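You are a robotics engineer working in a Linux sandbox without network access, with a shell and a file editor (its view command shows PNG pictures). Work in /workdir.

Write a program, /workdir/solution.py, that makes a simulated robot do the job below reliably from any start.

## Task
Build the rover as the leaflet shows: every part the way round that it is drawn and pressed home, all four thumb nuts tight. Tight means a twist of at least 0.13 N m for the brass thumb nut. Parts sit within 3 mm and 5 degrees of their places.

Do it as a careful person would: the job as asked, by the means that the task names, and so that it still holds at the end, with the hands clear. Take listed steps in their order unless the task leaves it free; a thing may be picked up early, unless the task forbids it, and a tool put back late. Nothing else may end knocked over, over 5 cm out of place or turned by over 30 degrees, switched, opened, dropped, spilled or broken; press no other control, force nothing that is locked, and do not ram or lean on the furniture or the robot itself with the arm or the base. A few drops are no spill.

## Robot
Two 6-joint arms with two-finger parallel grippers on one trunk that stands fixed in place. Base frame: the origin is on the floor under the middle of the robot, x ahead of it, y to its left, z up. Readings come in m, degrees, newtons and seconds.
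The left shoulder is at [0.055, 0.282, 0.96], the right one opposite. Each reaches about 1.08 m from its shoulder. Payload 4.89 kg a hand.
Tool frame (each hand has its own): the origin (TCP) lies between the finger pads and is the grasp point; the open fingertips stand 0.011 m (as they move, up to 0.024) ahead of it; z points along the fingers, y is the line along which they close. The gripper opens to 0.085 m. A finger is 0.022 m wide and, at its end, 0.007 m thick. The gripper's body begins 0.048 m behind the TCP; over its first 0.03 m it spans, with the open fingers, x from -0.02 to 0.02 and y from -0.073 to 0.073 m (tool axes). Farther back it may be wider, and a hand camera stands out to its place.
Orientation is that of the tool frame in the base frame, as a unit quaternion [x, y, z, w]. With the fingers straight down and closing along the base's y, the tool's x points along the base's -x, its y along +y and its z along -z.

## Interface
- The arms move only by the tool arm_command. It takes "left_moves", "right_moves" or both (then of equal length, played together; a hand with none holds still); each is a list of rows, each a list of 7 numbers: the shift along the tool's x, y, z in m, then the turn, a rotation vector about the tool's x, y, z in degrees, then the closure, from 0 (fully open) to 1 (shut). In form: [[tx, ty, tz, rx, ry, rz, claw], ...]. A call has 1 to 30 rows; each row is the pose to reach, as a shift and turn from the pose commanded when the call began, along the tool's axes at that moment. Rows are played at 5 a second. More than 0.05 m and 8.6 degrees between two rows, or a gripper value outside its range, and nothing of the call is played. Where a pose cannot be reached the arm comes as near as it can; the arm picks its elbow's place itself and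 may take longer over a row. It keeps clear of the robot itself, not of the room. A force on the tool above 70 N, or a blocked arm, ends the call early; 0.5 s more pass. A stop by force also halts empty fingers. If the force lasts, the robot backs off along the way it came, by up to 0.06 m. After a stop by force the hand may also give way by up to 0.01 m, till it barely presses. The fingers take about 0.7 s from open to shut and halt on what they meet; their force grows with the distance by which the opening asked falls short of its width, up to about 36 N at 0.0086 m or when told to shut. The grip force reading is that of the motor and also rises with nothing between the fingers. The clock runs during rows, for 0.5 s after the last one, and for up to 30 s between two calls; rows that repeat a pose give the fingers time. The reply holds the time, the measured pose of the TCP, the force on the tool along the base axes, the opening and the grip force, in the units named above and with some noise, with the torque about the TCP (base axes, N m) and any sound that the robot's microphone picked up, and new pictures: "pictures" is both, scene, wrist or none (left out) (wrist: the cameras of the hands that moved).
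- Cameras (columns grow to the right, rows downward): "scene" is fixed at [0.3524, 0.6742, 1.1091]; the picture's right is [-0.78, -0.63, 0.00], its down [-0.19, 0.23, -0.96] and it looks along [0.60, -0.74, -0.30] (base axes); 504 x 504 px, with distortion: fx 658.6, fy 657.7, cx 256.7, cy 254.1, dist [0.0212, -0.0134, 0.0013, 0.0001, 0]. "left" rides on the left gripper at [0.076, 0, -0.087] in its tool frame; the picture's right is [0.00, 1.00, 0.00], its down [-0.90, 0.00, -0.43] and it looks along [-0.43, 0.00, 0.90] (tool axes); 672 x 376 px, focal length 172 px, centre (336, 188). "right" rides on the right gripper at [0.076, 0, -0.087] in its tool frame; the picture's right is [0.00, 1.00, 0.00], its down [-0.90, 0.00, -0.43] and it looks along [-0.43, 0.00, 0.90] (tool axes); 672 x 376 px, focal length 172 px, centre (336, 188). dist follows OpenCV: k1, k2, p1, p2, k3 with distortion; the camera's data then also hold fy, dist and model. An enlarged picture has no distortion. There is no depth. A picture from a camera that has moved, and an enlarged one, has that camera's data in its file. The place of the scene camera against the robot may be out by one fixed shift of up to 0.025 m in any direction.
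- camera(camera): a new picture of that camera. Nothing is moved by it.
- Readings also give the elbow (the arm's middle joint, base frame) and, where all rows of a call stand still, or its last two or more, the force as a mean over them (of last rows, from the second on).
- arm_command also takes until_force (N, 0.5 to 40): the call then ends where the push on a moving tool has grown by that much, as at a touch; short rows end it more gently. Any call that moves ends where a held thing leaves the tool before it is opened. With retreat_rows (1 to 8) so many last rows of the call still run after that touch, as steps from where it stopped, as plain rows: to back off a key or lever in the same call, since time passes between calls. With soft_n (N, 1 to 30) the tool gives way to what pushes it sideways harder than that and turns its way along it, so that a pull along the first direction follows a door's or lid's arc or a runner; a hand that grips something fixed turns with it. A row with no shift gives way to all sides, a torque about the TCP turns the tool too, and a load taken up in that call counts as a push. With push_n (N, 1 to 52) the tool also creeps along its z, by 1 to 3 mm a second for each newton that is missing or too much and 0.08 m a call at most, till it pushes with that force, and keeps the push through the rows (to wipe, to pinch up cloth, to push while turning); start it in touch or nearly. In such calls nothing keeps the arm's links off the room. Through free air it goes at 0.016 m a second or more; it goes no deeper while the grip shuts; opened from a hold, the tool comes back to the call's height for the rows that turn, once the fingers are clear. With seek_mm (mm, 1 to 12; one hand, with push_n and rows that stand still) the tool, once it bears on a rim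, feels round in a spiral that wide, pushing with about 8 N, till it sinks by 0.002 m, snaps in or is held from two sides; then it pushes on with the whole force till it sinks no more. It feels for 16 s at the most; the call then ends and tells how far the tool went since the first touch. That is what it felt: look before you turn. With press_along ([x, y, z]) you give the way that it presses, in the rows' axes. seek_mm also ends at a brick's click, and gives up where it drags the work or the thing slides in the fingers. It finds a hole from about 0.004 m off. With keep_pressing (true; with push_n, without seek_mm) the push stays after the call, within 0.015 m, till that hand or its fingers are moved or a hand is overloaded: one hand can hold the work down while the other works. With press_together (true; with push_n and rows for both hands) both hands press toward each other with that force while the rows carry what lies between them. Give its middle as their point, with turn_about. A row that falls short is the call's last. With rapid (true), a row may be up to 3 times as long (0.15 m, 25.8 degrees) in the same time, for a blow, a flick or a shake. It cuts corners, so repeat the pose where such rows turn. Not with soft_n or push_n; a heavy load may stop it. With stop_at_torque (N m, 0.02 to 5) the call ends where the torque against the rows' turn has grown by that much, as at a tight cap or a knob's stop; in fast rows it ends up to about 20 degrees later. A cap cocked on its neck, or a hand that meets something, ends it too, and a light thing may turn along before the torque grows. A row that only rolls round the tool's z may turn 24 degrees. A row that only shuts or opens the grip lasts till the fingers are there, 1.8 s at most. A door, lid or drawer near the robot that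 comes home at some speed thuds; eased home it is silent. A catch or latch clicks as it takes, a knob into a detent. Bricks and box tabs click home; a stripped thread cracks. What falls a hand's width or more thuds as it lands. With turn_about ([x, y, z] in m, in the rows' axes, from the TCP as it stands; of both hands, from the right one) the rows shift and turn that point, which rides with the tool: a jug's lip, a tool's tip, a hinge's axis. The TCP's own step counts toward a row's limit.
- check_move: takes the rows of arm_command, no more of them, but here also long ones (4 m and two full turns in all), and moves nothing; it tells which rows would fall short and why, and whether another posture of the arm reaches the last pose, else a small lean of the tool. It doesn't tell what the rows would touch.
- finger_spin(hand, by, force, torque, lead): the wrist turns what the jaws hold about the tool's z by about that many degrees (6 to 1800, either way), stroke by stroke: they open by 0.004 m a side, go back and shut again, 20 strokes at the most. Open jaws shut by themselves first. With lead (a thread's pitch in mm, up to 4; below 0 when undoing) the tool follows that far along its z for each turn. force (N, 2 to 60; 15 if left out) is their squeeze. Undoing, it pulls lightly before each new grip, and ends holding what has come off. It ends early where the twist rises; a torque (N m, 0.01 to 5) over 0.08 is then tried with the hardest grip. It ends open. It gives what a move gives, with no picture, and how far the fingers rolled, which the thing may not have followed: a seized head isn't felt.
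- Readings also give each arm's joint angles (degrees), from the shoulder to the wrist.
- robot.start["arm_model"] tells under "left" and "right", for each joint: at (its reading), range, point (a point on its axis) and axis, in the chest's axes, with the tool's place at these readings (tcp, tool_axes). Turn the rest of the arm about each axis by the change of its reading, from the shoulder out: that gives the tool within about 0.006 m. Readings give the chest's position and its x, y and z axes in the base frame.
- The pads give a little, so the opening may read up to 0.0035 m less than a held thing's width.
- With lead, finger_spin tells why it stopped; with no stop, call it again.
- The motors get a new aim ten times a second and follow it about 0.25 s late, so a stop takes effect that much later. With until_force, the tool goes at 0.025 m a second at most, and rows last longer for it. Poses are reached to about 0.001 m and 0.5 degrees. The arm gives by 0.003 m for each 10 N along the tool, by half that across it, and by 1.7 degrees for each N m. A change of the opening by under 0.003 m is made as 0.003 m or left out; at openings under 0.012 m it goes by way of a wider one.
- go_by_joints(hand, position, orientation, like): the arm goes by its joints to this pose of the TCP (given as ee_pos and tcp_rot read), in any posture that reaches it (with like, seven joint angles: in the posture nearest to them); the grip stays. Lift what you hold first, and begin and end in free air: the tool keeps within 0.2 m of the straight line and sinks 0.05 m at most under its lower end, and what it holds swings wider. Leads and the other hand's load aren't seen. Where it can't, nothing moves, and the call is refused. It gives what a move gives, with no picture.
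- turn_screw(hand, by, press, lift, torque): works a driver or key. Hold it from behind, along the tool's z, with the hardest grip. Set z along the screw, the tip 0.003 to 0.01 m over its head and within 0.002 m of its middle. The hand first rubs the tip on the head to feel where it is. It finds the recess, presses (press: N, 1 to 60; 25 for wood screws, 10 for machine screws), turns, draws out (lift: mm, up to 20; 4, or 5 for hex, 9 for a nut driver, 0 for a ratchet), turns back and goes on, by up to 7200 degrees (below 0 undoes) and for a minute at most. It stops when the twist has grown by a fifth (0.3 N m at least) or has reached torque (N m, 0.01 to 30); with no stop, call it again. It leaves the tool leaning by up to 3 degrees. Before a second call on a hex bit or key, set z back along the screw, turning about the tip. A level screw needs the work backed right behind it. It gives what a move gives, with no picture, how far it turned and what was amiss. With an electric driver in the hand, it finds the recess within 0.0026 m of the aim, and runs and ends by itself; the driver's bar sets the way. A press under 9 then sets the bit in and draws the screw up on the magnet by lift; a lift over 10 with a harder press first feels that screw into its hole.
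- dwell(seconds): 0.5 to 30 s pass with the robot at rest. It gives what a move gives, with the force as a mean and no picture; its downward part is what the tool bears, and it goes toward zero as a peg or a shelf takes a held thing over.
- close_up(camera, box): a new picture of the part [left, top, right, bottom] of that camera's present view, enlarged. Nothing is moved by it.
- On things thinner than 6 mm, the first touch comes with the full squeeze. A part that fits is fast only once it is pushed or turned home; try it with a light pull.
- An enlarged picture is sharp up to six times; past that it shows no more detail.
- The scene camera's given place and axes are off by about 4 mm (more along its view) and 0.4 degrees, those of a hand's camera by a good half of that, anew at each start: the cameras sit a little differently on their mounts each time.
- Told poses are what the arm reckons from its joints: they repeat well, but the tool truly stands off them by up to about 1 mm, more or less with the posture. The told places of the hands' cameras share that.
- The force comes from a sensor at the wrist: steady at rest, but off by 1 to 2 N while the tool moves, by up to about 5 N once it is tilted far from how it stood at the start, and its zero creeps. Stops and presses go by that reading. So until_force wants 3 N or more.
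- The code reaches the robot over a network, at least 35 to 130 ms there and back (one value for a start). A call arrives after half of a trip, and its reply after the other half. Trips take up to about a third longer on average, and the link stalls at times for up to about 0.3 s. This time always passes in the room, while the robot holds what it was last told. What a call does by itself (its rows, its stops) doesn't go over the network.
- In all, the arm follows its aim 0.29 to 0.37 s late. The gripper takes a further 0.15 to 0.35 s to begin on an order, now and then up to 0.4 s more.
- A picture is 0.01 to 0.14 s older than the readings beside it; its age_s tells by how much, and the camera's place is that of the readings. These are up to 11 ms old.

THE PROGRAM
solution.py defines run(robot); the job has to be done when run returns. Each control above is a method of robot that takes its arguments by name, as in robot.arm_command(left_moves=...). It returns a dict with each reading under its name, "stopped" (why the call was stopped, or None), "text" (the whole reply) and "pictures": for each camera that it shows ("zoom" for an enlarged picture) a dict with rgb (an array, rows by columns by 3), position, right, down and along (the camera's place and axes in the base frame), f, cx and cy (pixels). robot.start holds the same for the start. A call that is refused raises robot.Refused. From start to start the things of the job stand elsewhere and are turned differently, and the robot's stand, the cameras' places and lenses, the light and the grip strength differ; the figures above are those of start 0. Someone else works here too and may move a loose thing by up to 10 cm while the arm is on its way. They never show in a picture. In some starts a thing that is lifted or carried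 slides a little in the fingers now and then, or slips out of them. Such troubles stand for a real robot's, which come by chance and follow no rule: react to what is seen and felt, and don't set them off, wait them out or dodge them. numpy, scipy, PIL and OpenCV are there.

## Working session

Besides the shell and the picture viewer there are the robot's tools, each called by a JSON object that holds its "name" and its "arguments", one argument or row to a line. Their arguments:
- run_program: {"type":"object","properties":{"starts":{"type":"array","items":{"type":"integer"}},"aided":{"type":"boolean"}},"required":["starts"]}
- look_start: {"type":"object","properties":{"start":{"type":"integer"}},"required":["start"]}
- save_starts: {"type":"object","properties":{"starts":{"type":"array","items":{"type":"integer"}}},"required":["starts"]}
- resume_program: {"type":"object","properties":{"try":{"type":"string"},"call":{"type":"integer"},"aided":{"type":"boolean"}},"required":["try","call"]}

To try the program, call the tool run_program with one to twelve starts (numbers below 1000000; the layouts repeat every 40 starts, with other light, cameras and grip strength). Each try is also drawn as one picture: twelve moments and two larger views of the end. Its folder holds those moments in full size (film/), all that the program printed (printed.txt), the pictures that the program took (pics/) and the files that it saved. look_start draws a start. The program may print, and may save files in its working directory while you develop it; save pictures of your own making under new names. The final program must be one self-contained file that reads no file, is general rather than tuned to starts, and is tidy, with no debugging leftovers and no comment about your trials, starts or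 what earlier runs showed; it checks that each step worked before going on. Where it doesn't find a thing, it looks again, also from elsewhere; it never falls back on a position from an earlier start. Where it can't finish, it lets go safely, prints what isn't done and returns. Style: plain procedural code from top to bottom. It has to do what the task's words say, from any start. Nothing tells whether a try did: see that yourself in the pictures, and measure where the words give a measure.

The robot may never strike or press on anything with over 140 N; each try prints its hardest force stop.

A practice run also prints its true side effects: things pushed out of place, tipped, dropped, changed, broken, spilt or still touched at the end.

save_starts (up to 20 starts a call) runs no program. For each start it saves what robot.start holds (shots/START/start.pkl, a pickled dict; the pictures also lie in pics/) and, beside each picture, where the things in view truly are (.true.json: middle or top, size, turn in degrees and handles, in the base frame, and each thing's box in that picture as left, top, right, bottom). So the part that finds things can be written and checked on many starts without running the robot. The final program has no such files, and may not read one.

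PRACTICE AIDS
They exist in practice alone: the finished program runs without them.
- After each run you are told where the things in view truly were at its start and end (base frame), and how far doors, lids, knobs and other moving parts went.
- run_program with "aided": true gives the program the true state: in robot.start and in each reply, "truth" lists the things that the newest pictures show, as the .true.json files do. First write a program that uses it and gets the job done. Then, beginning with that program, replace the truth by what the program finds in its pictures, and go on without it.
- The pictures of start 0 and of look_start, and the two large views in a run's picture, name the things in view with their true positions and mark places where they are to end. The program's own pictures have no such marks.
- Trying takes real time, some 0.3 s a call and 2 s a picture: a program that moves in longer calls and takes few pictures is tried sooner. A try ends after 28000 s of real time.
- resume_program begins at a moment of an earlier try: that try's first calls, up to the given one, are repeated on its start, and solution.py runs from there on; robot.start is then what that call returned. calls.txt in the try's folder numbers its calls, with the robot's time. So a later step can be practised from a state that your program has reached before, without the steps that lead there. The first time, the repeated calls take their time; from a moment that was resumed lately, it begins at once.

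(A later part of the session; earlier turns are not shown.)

```bash
cd /workdir; cat src/a_geometry.py src/b_solids.py src/c_parts.py
```

```text
import functools
import itertools

import cv2
import numpy as np
from scipy import ndimage
from scipy.spatial import ConvexHull
from scipy.spatial.transform import Rotation

# ---------------------------------------------------------------- frames

MM = 0.001
X, Y, Z = np.eye(3)
inv = np.linalg.inv


def dot(a, b):
    return (np.asarray(a, float) * b).sum(-1)


def norm(v):
    return np.sqrt(dot(v, v))


def unit(v):
    return np.asarray(v, float) / np.maximum(norm(v), 1e-12)[..., None]


def shift(x=0.0, y=0.0, z=0.0):
    pose = np.eye(4)
    pose[:3, 3] = x, y, z
    return pose


def turn(axis, degrees):
    pose = np.eye(4)
    pose[:3, :3] = cv2.Rodrigues(np.radians(degrees) * np.asarray(axis, float))[0]
    return pose


def placed(pose, point):
    """The same orientation, at another point."""
    pose = pose.copy()
    pose[:3, 3] = point
    return pose


def apply(pose, points):
    """Points carried by a pose, or by each of several poses."""
    spun = np.asarray(points, float) @ pose[..., :3, :3].swapaxes(-1, -2)
    return spun + (pose[..., None, :3, 3] if np.ndim(points) > 1 else pose[..., :3, 3])


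def rotvec(pose):
    return np.degrees(Rotation.from_matrix(pose[:3, :3]).as_rotvec())


def swing(a, b):
    """The smallest turn that takes direction a to direction b."""
    axis = np.cross(a, b)
    return turn(unit(axis) if norm(axis) > 1e-9 else X, angle(a, b))


def heading(v):
    return np.degrees(np.arctan2(v[1], v[0]))


def angle(a, b):
    return np.degrees(np.arctan2(norm(np.cross(a, b)), dot(a, b)))


def wrap(degrees):
    return (degrees + 180.0) % 360.0 - 180.0


DOWN = turn(Y, 180)


def tool_down(yaw, lean=0.0, toward=0.0):
    """Fingers down, rolled by yaw, then leant so that they point a little toward a heading."""
    axis = np.array([np.sin(np.radians(toward)), -np.cos(np.radians(toward)), 0.0])
    return turn(axis, lean) @ turn(Z, yaw) @ DOWN


# ---------------------------------------------------------------- arm kinematics

HANDS = ("left", "right")
SIDE = {"left": 1.0, "right": -1.0}
OTHER = {"left": "right", "right": "left"}


def posture(hand, poses):
    """The elbow-up arm for tool poses: stretch (m), wrist angles (degrees) and the middles of the wrist's joints."""
    side = SIDE[hand]
    base = np.array([0.06, 0.42 * side, 0.96])
    y, z = poses[..., :3, 1], poses[..., :3, 2]
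    wrist = poses[..., :3, 3] - 0.242 * z
    to_wrist = wrist - base
    swivel = np.arctan2(to_wrist[..., 1], to_wrist[..., 0]) + side * np.arcsin(np.minimum(1, 0.134 / norm(to_wrist[..., :2])))
    ahead = np.stack([np.cos(swivel), np.sin(swivel), 0 * swivel], -1)
    across = np.cross(Z, ahead)
    link = unit(np.cross(z, across))
    knuckle = wrist - 0.1 * link
    forearm = knuckle + side * 0.127 * across
    zero = np.cross(link, z)
    return {
        "stretch": np.hypot(dot(knuckle - base, ahead), knuckle[..., 2] - base[2]),
        "yaw": np.degrees(np.arcsin(np.clip(dot(z, across), -1, 1))),
        "roll": np.degrees(np.arctan2(dot(np.cross(zero, y), z), dot(zero, y))),
        "joints": np.stack([wrist, knuckle, forearm], -2),
    }


# ---------------------------------------------------------------- shapes (sizes in mm)


def hull(colour, corners):
    """A convex solid: its faces, and its edges with the faces on either side."""
    corners = np.asarray(corners, float) * MM
    shell = ConvexHull(corners)
    planes, face = np.unique(np.round(shell.equations, 7), axis=0, return_inverse=True)
    own, opposite = np.nonzero(face[:, None] < face[shell.neighbors])
    sides = planes[np.stack([face[own], face[shell.neighbors[own, opposite]]], 1), :3]
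    middle = (corners.min(0) + corners.max(0)) / 2
    return {
        "colour": colour,
        "corners": corners,
        "triangles": shell.simplices,
        "normals": planes[:, :3],
        "offsets": -planes[:, 3],
        "edges": shell.simplices[own[:, None], (opposite[:, None] + [1, 2]) % 3],
        "sides": sides,
        "crisp": (sides[:, 0] * sides[:, 1]).sum(1) < 0.6,
        "middle": middle,
        "radius": norm(corners - middle).max(),
    }


def block(colour, x, y, z, bevel=0.0):
    """A box; each of x, y, z is a span, or a width about zero."""
    spans = np.array([(-v / 2, v / 2) if np.isscalar(v) else v for v in (x, y, z)], float)
    signs = np.array([[a, b, c] for a in (-1, 1) for b in (-1, 1) for c in (-1, 1)])
    half = abs(spans[:, 1] - spans[:, 0]) / 2
    insets = bevel * (1 - np.eye(3)) if bevel else np.zeros((1, 3))
    return hull(colour, np.vstack([spans.mean(1) + signs * (half - inset) for inset in insets]))


def rod(colour, profile, axis=2, at=(0, 0), facets=20):
    """A round solid about an axis, from (place along the axis, diameter) pairs."""
    around = np.linspace(0, 2 * np.pi, facets, endpoint=False)
    circle = np.stack([np.cos(around), np.sin(around)], 1) / (1 + np.cos(np.pi / facets))
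    return hull(colour, np.vstack([np.insert(at + circle * width, axis, place, 1) for place, width in profile]))


def frame(colour, at, inner, wall, z, lead=0.8):
    """Four walls round a rectangular socket, with a lead-in at the top."""
    (x, y), (a, b) = at, np.array(inner) / 2
    section = [(0, z[0]), (0, z[1] - lead), (lead, z[1]), (wall, z[1]), (wall, z[0])]
    sides = [[(1, 1), (1, -1)], [(-1, 1), (-1, -1)], [(1, 1), (-1, 1)], [(1, -1), (-1, -1)]]
    return [hull(colour, [[x + u * (a + d), y + v * (b + d), h] for d, h in section for u, v in ends]) for ends in sides]


def plate(colour, width, length, z, radius):
    """A flat plate with rounded corners."""
    arc = np.radians(np.linspace(0, 90, 5))
    quarter = np.stack([np.cos(arc), np.sin(arc)], 1) * radius + [width / 2 - radius, length / 2 - radius]
    return hull(colour, [[a * x, b * y, h] for x, y in quarter for a in (-1, 1) for b in (-1, 1) for h in z])


def cast(solids, origin, rays):
    """Where unit rays first meet the solids: distance, index of the solid (-1 for none) and face normal."""
    depth, which, facing = np.full(len(rays), np.inf), np.full(len(rays), -1), np.zeros((len(rays), 3))
    for index, solid in enumerate(solids):
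        to_middle = solid["middle"] - origin
        near = np.flatnonzero(to_middle @ to_middle - (rays @ to_middle) ** 2 < solid["radius"] ** 2)
        if not len(near):
            continue
        slope = rays[near] @ solid["normals"].T + 1e-12
        reach = (solid["offsets"] - solid["normals"] @ origin) / slope
        entries = np.where(slope < 0, reach, -np.inf)
        entry = entries.max(1)
        hit = (entry > 0) & (entry < np.where(slope > 0, reach, np.inf).min(1)) & (entry < depth[near])
        depth[near[hit]], which[near[hit]] = entry[hit], index
        facing[near[hit]] = solid["normals"][entries[hit].argmax(1)]
    return depth, which, facing


def moved(solids, pose):
    """The solids, put at a pose."""
    spin = pose[:3, :3].T
    return [
        {
            **solid,
            "corners": apply(pose, solid["corners"]),
            "middle": apply(pose, solid["middle"]),
            "normals": solid["normals"] @ spin,
            "offsets": solid["offsets"] + solid["normals"] @ spin @ pose[:3, 3],
            "sides": solid["sides"] @ spin,
        }
        for solid in solids
    ]


def skin(solids, spacing):
    """Points all over the solids' surfaces."""
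    points = [solid["corners"] for solid in solids]
    for a, b, c in np.vstack([solid["corners"][solid["triangles"]] for solid in solids]):
        count = int(1.5 * norm([a - b, b - c, c - a]).max() / spacing) + 1
        u, v = np.array(np.tril_indices(count + 1))[..., None] / count
        points.append(a + u * (b - a) + v * (c - b))
    points = np.vstack(points)
    return points[np.unique(np.round(points / spacing) @ [1e6, 1e3, 1], return_index=True)[1]]


# ---------------------------------------------------------------- the kit
# Each part is described as it sits in the rover: y forward, z up.

TABLE = 0.74
POSTS = [(-37, -76), (37, -76), (-37, 42), (37, 42)]


def chassis_shape():
    solids = [plate("black", 107.7, 175.7, (14, 17), 10), block("steel", 24, (-49, -43), (17, 17.3))]
    solids += frame("black", (0, -26), (27.2, 49.2), 2.4, (17, 23))
    solids += frame("black", (0, 76), (40.5, 8.5), 2.4, (17, 24))
    for x, colour in ((41, "red"), (-41, "blue")):
        solids += frame("black", (x, -26), (19.5, 66.5), 2.4, (17, 23))
        solids.append(block(colour, (x - 8.5, x + 8.5), (-57, -39), (17, 17.3)))
    for post in POSTS:
        solids.append(rod("black", [(17, 4.8), (44, 4.8)], at=post, facets=10))
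        solids.append(rod("steel", [(44, 4.9), (52.3, 4.9), (53, 3.4)], at=post, facets=10))
    return solids


def battery_shape():
    def section(y, inset):
        rim = [(12 - inset, 8.5 - inset), (13 - inset, 7.5 - inset)]
        return [[a * x, y, 8.5 + b * z] for x, z in rim for a in (-1, 1) for b in (-1, 1)]

    return [
        hull("orange", section(-12.6, 0) + section(23, 0) + section(24, 1)),
        hull("black", section(-12.6, 0) + section(-20, 0) + section(-21, 1)),
        rod("steel", [(-24, 7.8), (-21, 7.8)], 1, (6.2, 8.5), 8),
        rod("steel", [(-24, 5.2), (-21, 5.2)], 1, (-6.2, 8.5), 8),
    ]


def motor_shape(colour, side):
    return [
        block("yellow", 19, (-9, 33), (0, 22.5), 1),
        block("yellow", 19, (-33, -9), (0, 3), 0.5),
        rod("steel", [(-24, 18.6), (-9, 18.6)], 1, (0, 12)),
        rod(colour, [(-33, 16), (-31.5, 18.6), (-24, 18.6)], 1, (0, 12)),
        rod("black", [(side * 9.5, 5.6), (side * 9.55, 5.6)], 0, (20, 11), 12),
    ]


def wheel_shape():
    """About the z axis, the axle pointing down."""
    return [
        rod("black", [(-10, 52.3), (-7.8, 56), (7.8, 56), (10, 52.3)], facets=32),
        rod("yellow", [(-10.1, 42), (10.1, 42)], facets=24),
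        rod("yellow", [(-15, 9.2), (-10.1, 9.2)], facets=12),
        rod("steel", [(-26, 3.4), (-25.2, 5), (-15, 5)], facets=12),
    ]


def deck_shape():
    solids = [block("teal", 96, 160, (0, 3))]
    solids += [rod("", [(-0.05, 6), (3.05, 6)], at=(x, y + 8), facets=12) for x, y in POSTS]
    solids += frame("black", (0, -6), (12.6, 40.6), 3, (3, 14)) + frame("black", (0, 70), (14.6, 8.6), 2.2, (3, 11))
    return solids + [rod("black", [(3, 14.6), (10, 14.6)], at=(0, -64)), rod("", [(9, 8.4), (10.05, 8.4)], at=(0, -64))]


def board_shape():
    return [
        plate("red", 42.2, 58, (0, 1.6), 1.5),
        block("black", 12, 40, (-10, 0)),
        block("steel", 12, (-30, -16), (1.6, 11.6), 0.3),
        block("black", 12.5, (0, 12), (1.6, 2.5)),
        block("black", (18.2, 20.6), (-20, 26), (1.6, 10.2)),
        block("black", (-20.6, -18.2), (-20, 26), (1.6, 10.2)),
    ]


def sensor_shape():
    solids = [block("black", 14, 8, (-7, 0), 0.4), block("black", 20.4, 13, (0, 3.8), 0.3)]
    solids.append(block("blue", 44.8, (-5.3, -3.9), (3.8, 24)))
    for x in (-13, 13):
        solids += [rod("steel", [(-3.9, 16), (8.2, 16)], 1, (x, 14)), rod("black", [(8, 12), (8.25, 12)], 1, (x, 14))]
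    return solids


def tray_shape(colour):
    return [block(colour, 213, 273, (0, 5))] + frame(colour, (0, 0), (213, 273), 3.7, (0, 10))


def white_tray_shape():
    pegs = [rod("black", [(5, 4), (15, 4)], at=(x, -11), facets=8) for x in (-80, -30, 20, 70)]
    return tray_shape("white") + pegs + [block("black", (x - 3, x + 3), (34, 126), (5, 17)) for x in (-45, 45)]


def tan_tray_shape():
    solids = tray_shape("tan") + [rod("black", [(5, 14.6), (12, 14.6)], at=(30, 105))]
    solids += frame("black", (-50, 105), (14.6, 8.6), 2.2, (5, 13)) + frame("black", (-45, 5), (40.8, 8.8), 2.5, (5, 12))
    return solids + frame("black", (68, -50), (12.8, 40.8), 2.8, (5, 16.5))


SHAPES = {
    "chassis": chassis_shape(),
    "bumper": [block("red", 84, 15, (0, 12), 1.3), block("red", 40, 8, (-6, 0), 0.3)],
    "battery": battery_shape(),
    "red motor": motor_shape("red", 1),
    "blue motor": motor_shape("blue", -1),
    "wheel": wheel_shape(),
    "spacer": [rod("white", [(-14, 12.9), (14, 12.9)]), rod("black", [(-14.05, 5.7), (14.05, 5.7)], facets=12)],
    "deck": deck_shape(),
    "nut": [
        rod("brass", [(2.5, 19.8), (11, 19.8)]),
        rod("brass", [(0, 12), (2.5, 12)]),
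        rod("", [(-0.05, 5.4), (11.05, 5.4)], facets=12),
    ],
    "board": board_shape(),
    "lamp": [
        rod("black", [(-6.2, 6.4), (-5.5, 7.8), (0, 7.8)], facets=12),
        rod("black", [(0, 17.8), (5, 17.8)]),
        rod("amber", [(5, 17), (16, 16.6), (20.6, 12.1)]),
    ],
    "sensor": sensor_shape(),
    "white tray": white_tray_shape(),
    "tan tray": tan_tray_shape(),
    "leaflet": [hull("white", [[x, y, z] for x, z in ((0, 0), (160, 300), (170, 0)) for y in (-209, 209)])],
}


# ---------------------------------------------------------------- the gripper


def fingertip(opening):
    """How far the fingertips stand ahead of the TCP at an opening (both in mm)."""
    return np.sqrt(57.5**2 - (opening / 2 - 5.7) ** 2) - 33.6


def closure(opening):
    """The claw value that gives an opening in mm."""
    return float(np.interp(opening, [0, 13.2, 25.2, 43.2, 60, 85.2], [1, 0.85, 0.7, 0.5, 0.3, 0]))


@functools.cache
def gripper_shape(opening):
    """The two pads first, then the links, the body and the camera, in the tool's frame."""
    a, t = opening / 2, fingertip(opening)
    knee = np.array([0.62 * a + 9.7, 0.62 * t - 57])
    links = [
        (7.5, [(a + 7, t - 6), (a + 11.5, t - 7), (a + 13.5, t - 13), (a + 13.5, t - 50), (a + 7, t - 50)]),
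        (13.5, [(a + 1.5, t - 42), (a + 8, t - 38), (a + 28, t - 44), (a + 32, t - 51), (a + 26, t - 58), (a + 3, t - 52)]),
        (13.5, [(a + 2, t - 46), (a + 14, t - 46), (19, -78), (8, -78)]),
        (17.8, [knee + [-6.5, 3], knee + [6.5, 3], (7, -84), (20, -84)]),
        (11, [(a + 20, t - 52), (a + 32, t - 50), (0.4 * a + 59, t - 96), (0.4 * a + 52, t - 103), (28, -92), (28, -76)]),
    ]
    pad = [(7.5, t), (10, t - 1), (11, t - 3.5), (11, t - 37.5)]
    solids = [hull("black", [[b * x, s * y, z] for x, z in pad for b in (-1, 1) for y in (a, a + 7.3)]) for s in (-1, 1)]
    solids += [hull("black", [[b * x, s * y, z] for y, z in side for b in (-1, 1)]) for x, side in links for s in (-1, 1)]
    return solids + [
        hull("black", [[b * 17, s * y, z] for y, z in ((18, -48), (40, -76), (38, -100)) for b in (-1, 1) for s in (-1, 1)]),
        rod("black", [(-96, 66), (-101, 76), (-190, 78)], facets=12),
        block("black", (-54, -30), 33, (-119, -81)),
        hull("black", [[x, y, z] for x, z in ((36, -115), (36, -127), (75, -100), (75, -111)) for y in (-7, 7)]),
        hull("black", [[x, y, z] for x, z in ((65, -92), (86, -81), (99, -104), (77, -116)) for y in (-16, 16)]),
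    ]
```

```bash
cd /workdir; cat src/d_vision.py src/e_finding.py
```

```text
# ---------------------------------------------------------------- fitting shapes to pictures

MOUNT = np.array([[0, -0.9024, -0.4308, 0.076], [1, 0, 0, 0], [0, -0.4308, 0.9024, -0.087], [0, 0, 0, 1.0]])
CORRECTION = {hand: np.eye(4) for hand in HANDS}

# Per colour: log red/green, log blue/green, log lightness, and how much that lightness varies.
PALETTE = {
    "red": (0.8, 0.0, 4.7, 9),
    "orange": (0.47, -0.55, 4.9, 9),
    "amber": (0.42, -0.9, 4.9, 9),
    "yellow": (0.16, -0.92, 5.0, 9),
    "brass": (0.14, -0.66, 5.0, 9),
    "blue": (-0.35, 0.55, 4.6, 9),
    "teal": (-0.62, 0.07, 5.0, 9),
    "tan": (0.15, -0.16, 5.1, 0.6),
    "white": (0.0, -0.01, 5.35, 0.45),
    "steel": (0.02, -0.03, 4.9, 9),
    "black": (-0.02, 0.04, 4.0, 0.5),
    "": (0.0, 0.0, 4.9, 9),
}
COLOURS = list(PALETTE)
TINTS = np.array(list(PALETTE.values()))[:, :3]
BLACK, NOTHING = COLOURS.index("black"), COLOURS.index("")
TABLE_TINT = np.array([-0.13, 0.11])
GLARE = 5.42


def lens(picture):
    """The camera's pose for a picture."""
    return picture["camera"] @ CORRECTION[picture["hand"]]


def pixels(picture, points):
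    """Where points, given in the camera's frame, fall in the picture."""
    return points[..., :2] / np.maximum(points[..., 2:], 0.005) * picture["f"] + picture["centre"]


def inside(picture, spots, border=3):
    return ((spots > border) & (spots < np.array(picture["rgb"].shape[1::-1]) - border)).all(-1)


def sample(image, spots):
    spots = (spots - 0.5).astype(np.float32)
    return cv2.remap(image, spots[..., 0], spots[..., 1], cv2.INTER_LINEAR, borderMode=cv2.BORDER_REPLICATE)


def tint(rgb):
    logs = np.log(rgb + np.float32(12))
    return np.stack([logs[..., 0] - logs[..., 1], logs[..., 2] - logs[..., 1], np.log(rgb.mean(-1) + np.float32(12))], -1)


def likeness(tints, colour):
    """How well tints suit a colour, from 0 to 1."""
    red, blue, light, spread = PALETTE[colour]
    strength = np.hypot(red, blue)
    off = (tints[..., :2] - [red, blue]) @ turn(Z, heading([red, blue]))[:2, :2]
    if strength > 0.4:
        off[..., 1] *= strength / np.maximum(strength + off[..., 0], strength)
        off[..., 0] = np.minimum(off[..., 0], 0)
    darker = tints[..., 2] - light
    darker = np.maximum(darker, 0) if colour == "black" else np.minimum(darker, 0)
    widths = 0.06 + strength * np.array([0.25, 0.07])
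    like = np.exp(-0.5 * (((off / widths) ** 2).sum(-1) + (darker / spread) ** 2))
    return np.maximum(like, 0.8 * (tints[..., 2] > GLARE)) if colour == "brass" else like


def outline(solids, eye, step):
    """Points on the edges that show from the eye: place, direction, and colour and facing on either side."""
    ends = np.vstack([solid["corners"][solid["edges"]] for solid in solids])
    sides = np.vstack([solid["sides"] for solid in solids])
    front = np.einsum("eij,ej->ei", sides, eye - ends[:, 0]) > 0
    ends = ends[(front[:, 0] != front[:, 1]) | (front[:, 0] & np.concatenate([solid["crisp"] for solid in solids]))]
    along = ends[:, 1] - ends[:, 0]
    total = np.concatenate([[0], np.cumsum(norm(np.cross(along, unit(ends[:, 0] - eye))))])
    place = np.interp(np.arange(step / 2, total[-1], step), total, np.arange(len(total)))
    edge = np.minimum(place.astype(int), len(ends) - 1)
    points, along = ends[edge, 0] + along[edge] * (place - edge)[:, None], unit(along[edge])
    across = unit(np.cross(points - eye, along))
    rays = unit(points - eye + across * np.array([-0.12, 0, 0.12])[:, None, None] * MM)
    depth, which, facing = (v.reshape(3, len(points), -1) for v in cast(solids, eye, rays.reshape(-1, 3)))
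    depth = np.minimum(depth[..., 0], 9.0)
    colour = np.array([COLOURS.index(solid["colour"]) for solid in solids] + [NOTHING])[which[::2, :, 0]]
    flush = (colour[0] == colour[1]) & ((facing[0] * facing[2]).sum(1) > 0.6) & (abs(depth[0] - depth[2]) < MM)
    shows = (depth[1] > norm(points - eye) - 0.2 * MM) & ~flush
    return points[shows], across[shows], colour.T[shows], facing[::2].swapaxes(0, 1)[shows]


def edges_in(picture, solids, pose, spacing):
    """The unhidden outline of solids at a pose, in the camera's frame, with the step in tint expected across it."""
    camera = lens(picture)
    to_camera = inv(camera) @ pose
    distance = np.median([norm(apply(to_camera, solid["middle"])) for solid in solids])
    points, across, colour, facing = outline(solids, inv(to_camera)[:3, 3], spacing * distance / picture["f"])
    points, across = apply(to_camera, points), across @ to_camera[:3, :3].T
    spots = pixels(picture, points)
    keep = inside(picture, spots) & (points[:, 2] > 0.02)
    for blocker, where in picture["blockers"]:
        seen_from = inv(where) @ camera
        for aside in (-0.7 * MM, 0.7 * MM):
            rays = unit(points[keep] + aside * across[keep]) @ seen_from[:3, :3].T
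            keep[keep] = cast(blocker, seen_from[:3, 3], rays)[0] > norm(points[keep]) + 0.3 * MM
    points, across, spots, colour, upward = points[keep], across[keep], spots[keep], colour[keep], facing[keep] @ pose[2, :3]
    step = TINTS[colour[:, 1]] - TINTS[colour[:, 0]]
    dark = colour == BLACK
    step[:, 2] = np.where(dark[:, 0] != dark[:, 1], 1.0 * dark[:, 0] - dark[:, 1], 0)
    alike = colour[:, 0] == colour[:, 1]
    step[alike, 2] = 0.7 * np.diff(np.maximum(upward[alike], 0))[:, 0]
    along = np.cross(across, points)
    tangent = unit(pixels(picture, points + 1e-3 * along) - spots)
    return {"points": points, "spots": spots, "normals": tangent[:, ::-1] * [-1, 1], "colour": colour, "step": step}


def profiles(picture, edges, reach):
    """Across each edge point: offsets in pixels, and how well a real edge there suits the expected one."""
    offsets = np.arange(-reach - 2, reach + 2.1, 0.5)
    spots = edges["spots"][:, None] + edges["normals"][:, None] * offsets[:, None]
    along = edges["normals"][:, None, ::-1] * [1, -1]
    rgb = sum(sample(picture["rgb"], spots + k * along) for k in (-1.5, 0, 1.5)) / 3
    slope = norm(rgb[:, 6:-2] - rgb[:, 2:-6]) / 2
    tints = tint(rgb)
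    step = tints[:, 8:] - tints[:, :-8]
    sure = np.clip(norm(edges["step"]) / 0.35, 0, 1)[:, None]
    step[..., 2] *= np.where(abs(edges["step"][:, 2:]) > 0.1, 1, 0.4)
    suits = np.clip(0.25 + 1.5 * (unit(step) * unit(edges["step"])[:, None]).sum(-1), 0.05, 1)
    suits = np.maximum(suits, 0.7 * (np.maximum(tints[:, 8:, 2], tints[:, :-8, 2]) > GLARE))
    peak = np.zeros(slope.shape)
    peak[:, 1:-1] = (slope[:, 1:-1] >= slope[:, :-2]) & (slope[:, 1:-1] > slope[:, 2:])
    bend = np.minimum(np.roll(slope, 1, 1) - 2 * slope + np.roll(slope, -1, 1), -1e-6)
    exact = offsets[4:-4] + 0.25 * np.clip((np.roll(slope, 1, 1) - np.roll(slope, -1, 1)) / bend, -1, 1)
    faint = np.maximum(slope - 0.8, 0)
    return exact, peak * faint / (faint + 3) * (sure * suits + (1 - sure) * 0.6)


def nudge(twist):
    """The pose for a small shift (m) and turn (radians)."""
    return shift(*twist[:3]) @ turn(twist[3:], np.degrees(1))


def carried(pose):
    """The matrix that carries a small shift and turn from a pose's own axes into those it is given in."""
    spin = pose[:3, :3]
    return np.block([[spin, np.cross(pose[:3, 3], spin.T).T], [np.zeros((3, 3)), spin]])


def edge_term(picture, solids, pose, reach, spacing=5):
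    """Edge candidates for a picture, and how each point's offset changes as the solids move before the camera."""
    edges = edges_in(picture, solids, pose, spacing)
    points, normals = edges["points"], edges["normals"]
    if len(points) < 5:
        return None
    depth = points[:, 2:]
    pull = np.hstack([normals, -(normals * points[:, :2]).sum(1, keepdims=True) / depth]) * picture["f"] / depth
    scale = max(1.0, reach * picture["f"] / np.median(depth))
    offsets, worth = profiles(picture, edges, int(min(max(scale, 3), 40)))
    return {"slopes": np.hstack([pull, np.cross(points, pull)]), "offsets": offsets, "worth": worth, "scale": scale}


def best_step(terms, stiffness, rest):
    """Robust least squares: the unknowns that bring the edge points onto edges, held toward rest by stiffness."""
    step = np.zeros(len(rest))
    for narrow in (0.7, 0.5, 0.35, 0.25, 0.2):
        weights, pulls = stiffness.copy(), stiffness @ (rest - step)
        for term in terms:
            width = max(term["scale"] * narrow, 0.9)
            gaps = term["offsets"] - (term["slopes"] @ step)[:, None]
            worth = term["worth"] * np.exp(-0.5 * (gaps / width) ** 2)
            best = np.arange(len(gaps)), worth.argmax(1)
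            weighed = term["slopes"].T * worth[best] / width**2 * 0.3
            weights += weighed @ term["slopes"]
            pulls += weighed @ gaps[best]
        step += np.linalg.solve(weights, pulls)
    return step


def fit(solids, pose, pictures, reaches=(4, 2, 1), spread=(20, 20, 20, 30, 30, 30), axes=None):
    """The pose, near the given one, at which the solids suit the pictures; spread (mm, degrees) is along axes."""
    axes = placed(np.eye(4) if axes is None else axes, pose[:3, 3])
    stiffness = np.diag(1 / (np.array(spread) * np.repeat([MM, np.radians(1)], 3)) ** 2)
    gone = np.zeros(6)
    for reach in reaches:
        terms = []
        for picture in pictures:
            term = edge_term(picture, solids, pose, reach * MM)
            if term:
                terms.append({**term, "slopes": term["slopes"] @ carried(inv(lens(picture)) @ axes)})
        step = best_step(terms, stiffness, -gone)
        pose, gone = axes @ nudge(step) @ inv(axes) @ pose, gone + step
        axes = placed(axes, pose[:3, 3])
    return pose


# ---------------------------------------------------------------- finding things

# What to look for: per kind its key colour, middle and radius (mm) of the patch of that colour, the axes that may point up.
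LOOKS = {
    "tan tray": ("tan", (0, 0, 5), 110, [Z]),
    "white tray": ("white", (0, 0, 5), 110, [Z]),
    "chassis": ("black", (0, 0, 17), 60, [Z]),
    "deck": ("teal", (0, 0, 3), 55, [Z]),
    "wheel": ("black", (0, 0, 0), 16, [Y, -Z, unit([0, 0.6, 1])]),
    "red motor": ("yellow", (0, 12, 14), 12, [Z, X, -X, -Z]),
    "blue motor": ("yellow", (0, 12, 14), 12, [Z, X, -X, -Z]),
    "battery": ("orange", (0, 6, 10), 14, [Z, X, -X]),
    "board": ("red", (0, 0, 1), 22, [Z, -Z, unit([0.65, 0, 1]), unit([-0.65, 0, 1])]),
    "bumper": ("red", (0, 0, 5), 14, [Z, Y, -Z, unit([0, 1, 0.8])]),
    "sensor": ("blue", (0, -5, 14), 12, [-Y, unit([0, -1, -0.7]), unit([0, -1, 0.5]), Y, Z]),
    "lamp": ("amber", (0, 0, 12), 8, [Y, Z]),
    "nut": ("brass", (0, 0, 7), 9, [Z, -Z, unit([0, 0.55, 1])]),
    "spacer": ("white", (0, 0, 0), 8, [Y]),
}
ROUND = ("wheel", "spacer", "nut", "lamp")
COUNT = {kind: {"wheel": 2, "spacer": 4, "nut": 4}.get(kind, 1) for kind in SHAPES}
LEVEL = ("tan tray", "white tray", "chassis", "leaflet")
SURE = {kind: 0.1 if kind in LEVEL else {"board": 0.18, "spacer": 0.3, "nut": 0.28}.get(kind, 0.25) for kind in SHAPES}
FREE, FLAT = (20, 20, 20, 30, 30, 30), (20, 20, 0.001, 0.001, 0.001, 30)


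@functools.cache
def corners_of(kind):
    points = np.vstack([solid["corners"] for solid in SHAPES[kind]])
    return points[ConvexHull(points).vertices]


def middle_of(kind):
    return (corners_of(kind).min(0) + corners_of(kind).max(0)) / 2


def size_of(kind):
    return norm(corners_of(kind) - middle_of(kind)).max()


def foot(kind, pose):
    return apply(pose, corners_of(kind))[:, 2].min()


def floor_at(things, point):
    """The height of the table, or of the floor of the tray that lies at a point."""
    trays = [apply(inv(thing["pose"]), point) for thing in things if "tray" in thing["kind"]]
    return TABLE + 0.005 * any((abs(spot[:2]) < [0.11, 0.14]).all() for spot in trays)


def along_sight(picture, point, height):
    """The point at a height that the picture shows in the same place."""
    eye = lens(picture)[:3, 3]
    return eye + (point - eye) * (height - eye[2]) / (point[2] - eye[2])


def level_grid(middle, half, cell):
    """Points of a level grid, indexed [x, y]."""
    counts = np.round(np.broadcast_to(half, 2) / cell)
    x, y = np.meshgrid(*(np.arange(-n, n + 1) * cell for n in counts), indexing="ij")
    return middle + np.stack([x, y, 0 * x], -1)


def tints_at(picture, points):
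    """The picture's tints where it shows these points, and whether it does."""
    spots = pixels(picture, apply(inv(lens(picture)), points))
    return tint(sample(picture["rgb"], spots)), inside(picture, spots)


def balance(picture):
    """Log gains for red, green and blue that give the table top its own tint."""
    tints, shown = tints_at(picture, level_grid([0.8, 0, TABLE], (0.2, 0.6), 0.005))
    tints = tints[shown & (tints[..., 2] > 4.5)][:, :2]
    bluish = tints[:, 1] - tints[:, 0]
    usual = np.median(tints[bluish > np.median(bluish)], 0)
    for _ in range(5):
        usual = np.median(tints[norm(tints - usual) < 0.05], 0)
    return 1.1 * np.insert(TABLE_TINT - usual, 1, 0).astype(np.float32)


def balanced(rgb, gains):
    """The picture with the gains applied, but less so where it is nearly white."""
    return rgb * np.exp(gains * np.clip((255 - rgb.mean(-1, keepdims=True)) / 50, 0, 1))


def patches(picture, colour, radius, area):
    """Points where the picture shows a patch of a colour of about that radius, within an area (middle, half size)."""
    cell = max(radius / 8, MM)
    grid = level_grid(area[0], area[1], cell)
    tints, shown = tints_at(picture, grid)
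    like = (likeness(tints, colour) * shown).astype(np.float32)
    blur = [cv2.GaussianBlur(like, (0, 0), k * radius / cell) for k in (0.6, 1.8)]
    stands_out = blur[0] - blur[1]
    peak = (stands_out == ndimage.maximum_filter(stands_out, int(2 * radius / cell) + 1)) & (stands_out > 0.12)
    return grid[peak]


def rings(picture, area, known):
    """Poses of standing spacers, told by their tops: a bright ring round a dark hole."""
    grid = level_grid([*area[0][:2], TABLE + 0.0305], area[1], 0.7 * MM)
    tints, shown = tints_at(picture, grid)
    light = cv2.GaussianBlur(tints[..., 2], (0, 0), 1)
    around = [np.roll(light, (round(6.7 * np.cos(a)), round(6.7 * np.sin(a))), (0, 1)) for a in np.arange(12) * np.pi / 6]
    depth = (np.min(around, 0) - light) * shown * (np.min(around, 0) > 4.9)
    tops = grid[(depth == ndimage.maximum_filter(depth, 9)) & (depth > 0.3)]
    return [shift(*along_sight(picture, top, floor_at(known, top) + 0.028) - 0.014 * Z) for top in tops]


def match(kind, picture, point, floor):
    """The resting poses near a point whose colours suit the picture best, each with its score."""
    _, key, _, ups = LOOKS[kind]
    solids = SHAPES[kind]
    eye, cell, slack = lens(picture)[:3, 3], max(size_of(kind) / 13, 0.9 * MM), 5
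    grid = level_grid(point, 17 * cell, cell)
    tints, shown = tints_at(picture, level_grid(point, (17 + slack) * cell, cell / 2))
    names = sorted({solid["colour"] for solid in solids} - {"", "steel"})
    like = np.stack([np.where(shown, likeness(tints, name), 0.3) for name in names], -1).astype(np.float32)
    like = np.atleast_3d(cv2.GaussianBlur(like, (3, 3), 1))[::2, ::2]
    labels = np.array([solid["colour"] for solid in solids] + ["-"])
    found = []
    for up in ups:
        rest = swing(up, Z)
        height = TABLE if kind in LEVEL else floor + 0.01 * (kind == "deck") - foot(kind, rest)
        scored = []
        yaws = range(-120, -50, 10) if "tray" in kind else range(0, 360, 10)
        for yaw in [0] if kind in ROUND and abs(up[2]) == 1 else yaws:
            pose = turn(Z, yaw) @ rest
            lever = apply(pose, np.array(key) * MM)
            pose = placed(pose, along_sight(picture, point, height + lever[2]) - lever)
            rays = unit(grid - eye).reshape(-1, 3) @ pose[:3, :3]
            seen = labels[cast(solids, apply(inv(pose), eye), rays)[1]].reshape(grid.shape[:2])
            masks = np.stack([seen == name for name in names], -1)
            areas = masks.sum((0, 1))
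            rim = np.atleast_3d(cv2.dilate(masks.astype(np.uint8), np.ones((5, 5)))) * ~masks
            weights = (masks / (areas + 1e-9) - 0.7 * rim / (rim.sum((0, 1)) + 1e-9)) * np.sqrt(areas) / np.sqrt(areas).sum()
            scores = cv2.matchTemplate(like, weights.astype(np.float32), cv2.TM_CCORR)
            offset = (np.array(np.unravel_index(scores.argmax(), scores.shape)) - slack) * cell
            scored.append((scores.max(), shift(*offset) @ pose))
        found.append(max(scored, key=lambda entry: entry[0]))
    return found


def agreement(solids, pose, pictures):
    """How well the pictures bear out solids at a pose: the share of their outline with a fitting edge and colours."""
    total, count, seen = 0.0, 8.0, {}
    for picture in pictures:
        edges = edges_in(picture, solids, pose, 4)
        if len(edges["spots"]) < 5:
            continue
        slack = max(1.0, 0.5 * MM * picture["f"] / np.median(edges["points"][:, 2]))
        offsets, worth = profiles(picture, edges, int(2 * slack))
        good = (worth * np.exp(-0.5 * (offsets / slack) ** 2)).max(1)
        sides = tint(sample(picture["rgb"], edges["spots"][:, None] + (slack + 2) * edges["normals"][:, None] * [[-1], [1]]))
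        for index in set(edges["colour"].ravel()) - {NOTHING, COLOURS.index("steel")}:
            here = edges["colour"] == index
            like = np.sqrt(likeness(sides, COLOURS[index]))
            good *= np.where(here, 0.4 + 0.6 * like, 1).prod(1)
            if here.sum() > 8 and (index != BLACK or len(solids) < 5):
                seen[index] = max(seen.get(index, 0), like[here].mean())
        weight = np.where(edges["colour"][:, 0] == edges["colour"][:, 1], 0.3, 1.0)
        total, count = total + good @ weight, count + weight.sum()
    return total / count * min(1.0, 0.4 + 1.5 * min(seen.values(), default=0))


def showing(pictures, point):
    return [p for p in pictures if inside(p, pixels(p, apply(inv(lens(p)), point)), 10)]


def settle_on(kind, pose, pictures, known=()):
    """A thing, fitted to the pictures from a guessed pose, with a score for how well they bear it out."""
    pictures = showing(pictures, pose[:3, 3])
    wide = min(size_of(kind) / MM / 7, 12)
    pose = fit(SHAPES[kind], pose, pictures, (wide + 0.5,), FLAT)
    pose = fit(SHAPES[kind], pose, pictures, (wide + 0.5, wide / 2 + 1, 1.5, 1), FLAT if kind in LEVEL else FREE)
    sunk = max(0.0, floor_at(known, pose[:3, 3]) - 2 * MM - foot(kind, pose)) * (kind not in LEVEL + ("deck",))
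    return {"kind": kind, "pose": pose, "score": agreement(SHAPES[kind], pose, pictures) - 20 * sunk}


def explained(things, picture, point, colour):
    """Whether a known thing accounts for a patch of colour at a point."""
    eye = lens(picture)[:3, 3]
    for thing in things:
        solids, back = SHAPES[thing["kind"]], inv(thing["pose"])
        which = cast(solids, apply(back, eye), unit(point - eye)[None] @ back[:3, :3].T)[1][0]
        if which >= 0 and "tray" not in thing["kind"] and (thing["kind"] == "leaflet" or solids[which]["colour"] == colour):
            return True
    return False


def overlap(a, b):
    """Whether the middle of one of two things lies within the box of the other."""
    for one, other in ((a, b), (b, a)):
        point, box = apply(inv(other["pose"]) @ one["pose"], middle_of(one["kind"])), corners_of(other["kind"])
        if a["kind"] not in LEVEL and b["kind"] not in LEVEL and (point > box.min(0)).all() and (point < box.max(0)).all():
            return True
    return False


def guesses_for(kind, pictures, area, known):
    """Rough poses for a kind of thing, the most promising first."""
    colour, _, radius, _ = LOOKS[kind]
    guesses = []
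    for picture in pictures:
        for point in patches(picture, colour, radius * MM, area):
            if not explained(known, picture, point, colour):
                guesses += [guess for guess in match(kind, picture, point, floor_at(known, point)) if guess[0] > 0.2]
        if kind == "spacer":
            guesses += [(1, pose) for pose in rings(picture, area, known)]
    if COUNT[kind] > 1:
        guesses = [(0, fit(SHAPES[kind], pose, showing(pictures, pose[:3, 3]), (2,), FLAT)) for _, pose in guesses]
        guesses = [(agreement(SHAPES[kind], pose, showing(pictures, pose[:3, 3])), pose) for _, pose in guesses]
    return [pose for _, pose in sorted(guesses, key=lambda guess: -guess[0])]


def discover(kind, pictures, area, known, wanted):
    """Up to so many things of a kind that the pictures show within an area, apart from the known things."""
    tried = []
    for pose in guesses_for(kind, pictures, area, known):
        alike = (norm((pose - old)[:3, 3]) < 0.3 * size_of(kind) and angle(pose[2, :3], old[2, :3]) < 10 for old in tried)
        if len(tried) < 6 + 5 * wanted and not any(alike):
            tried.append(pose)
    found = [settle_on(kind, pose, pictures, known) for pose in tried]
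    chosen = []
    for thing in sorted(found, key=lambda thing: -thing["score"]):
        if len(chosen) < wanted and thing["score"] > SURE[kind] and not any(overlap(thing, other) for other in known + chosen):
            chosen.append(thing)
    return chosen


def find_leaflet(tray, pictures):
    """The leaflet stands behind the tan tray and to its left."""
    guesses = [shift(*tray[:3, 3]) @ shift(x, y) @ turn(Z, yaw) for x in (0.18, 0.21) for y in (0.22, 0.26, 0.3) for yaw in (-5, 5)]
    return max((settle_on("leaflet", pose, pictures) for pose in guesses), key=lambda thing: thing["score"])


def calibrate(hand, thing, pictures):
    """Fits a level thing and the place of a hand's camera on its mount together."""
    spread = np.r_[FLAT, [2] * 3, [0.25] * 3] * np.tile(np.repeat([MM, np.radians(1)], 3), 2)
    for reach in (8, 6, 4, 3, 2, 1.5, 1):
        axes = shift(*thing["pose"][:3, 3])
        terms = []
        for picture in pictures:
            term = edge_term(picture, SHAPES[thing["kind"]], thing["pose"], reach * MM)
            if term:
                terms.append({**term, "slopes": np.hstack([term["slopes"] @ carried(inv(lens(picture)) @ axes), -term["slopes"]])})
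        off = np.r_[np.zeros(6), CORRECTION[hand][:3, 3], np.radians(rotvec(CORRECTION[hand]))]
        step = best_step(terms, np.diag(1 / spread**2), -off)
        thing["pose"] = axes @ nudge(step[:6]) @ inv(axes) @ thing["pose"]
        CORRECTION[hand] = CORRECTION[hand] @ nudge(step[6:])
```

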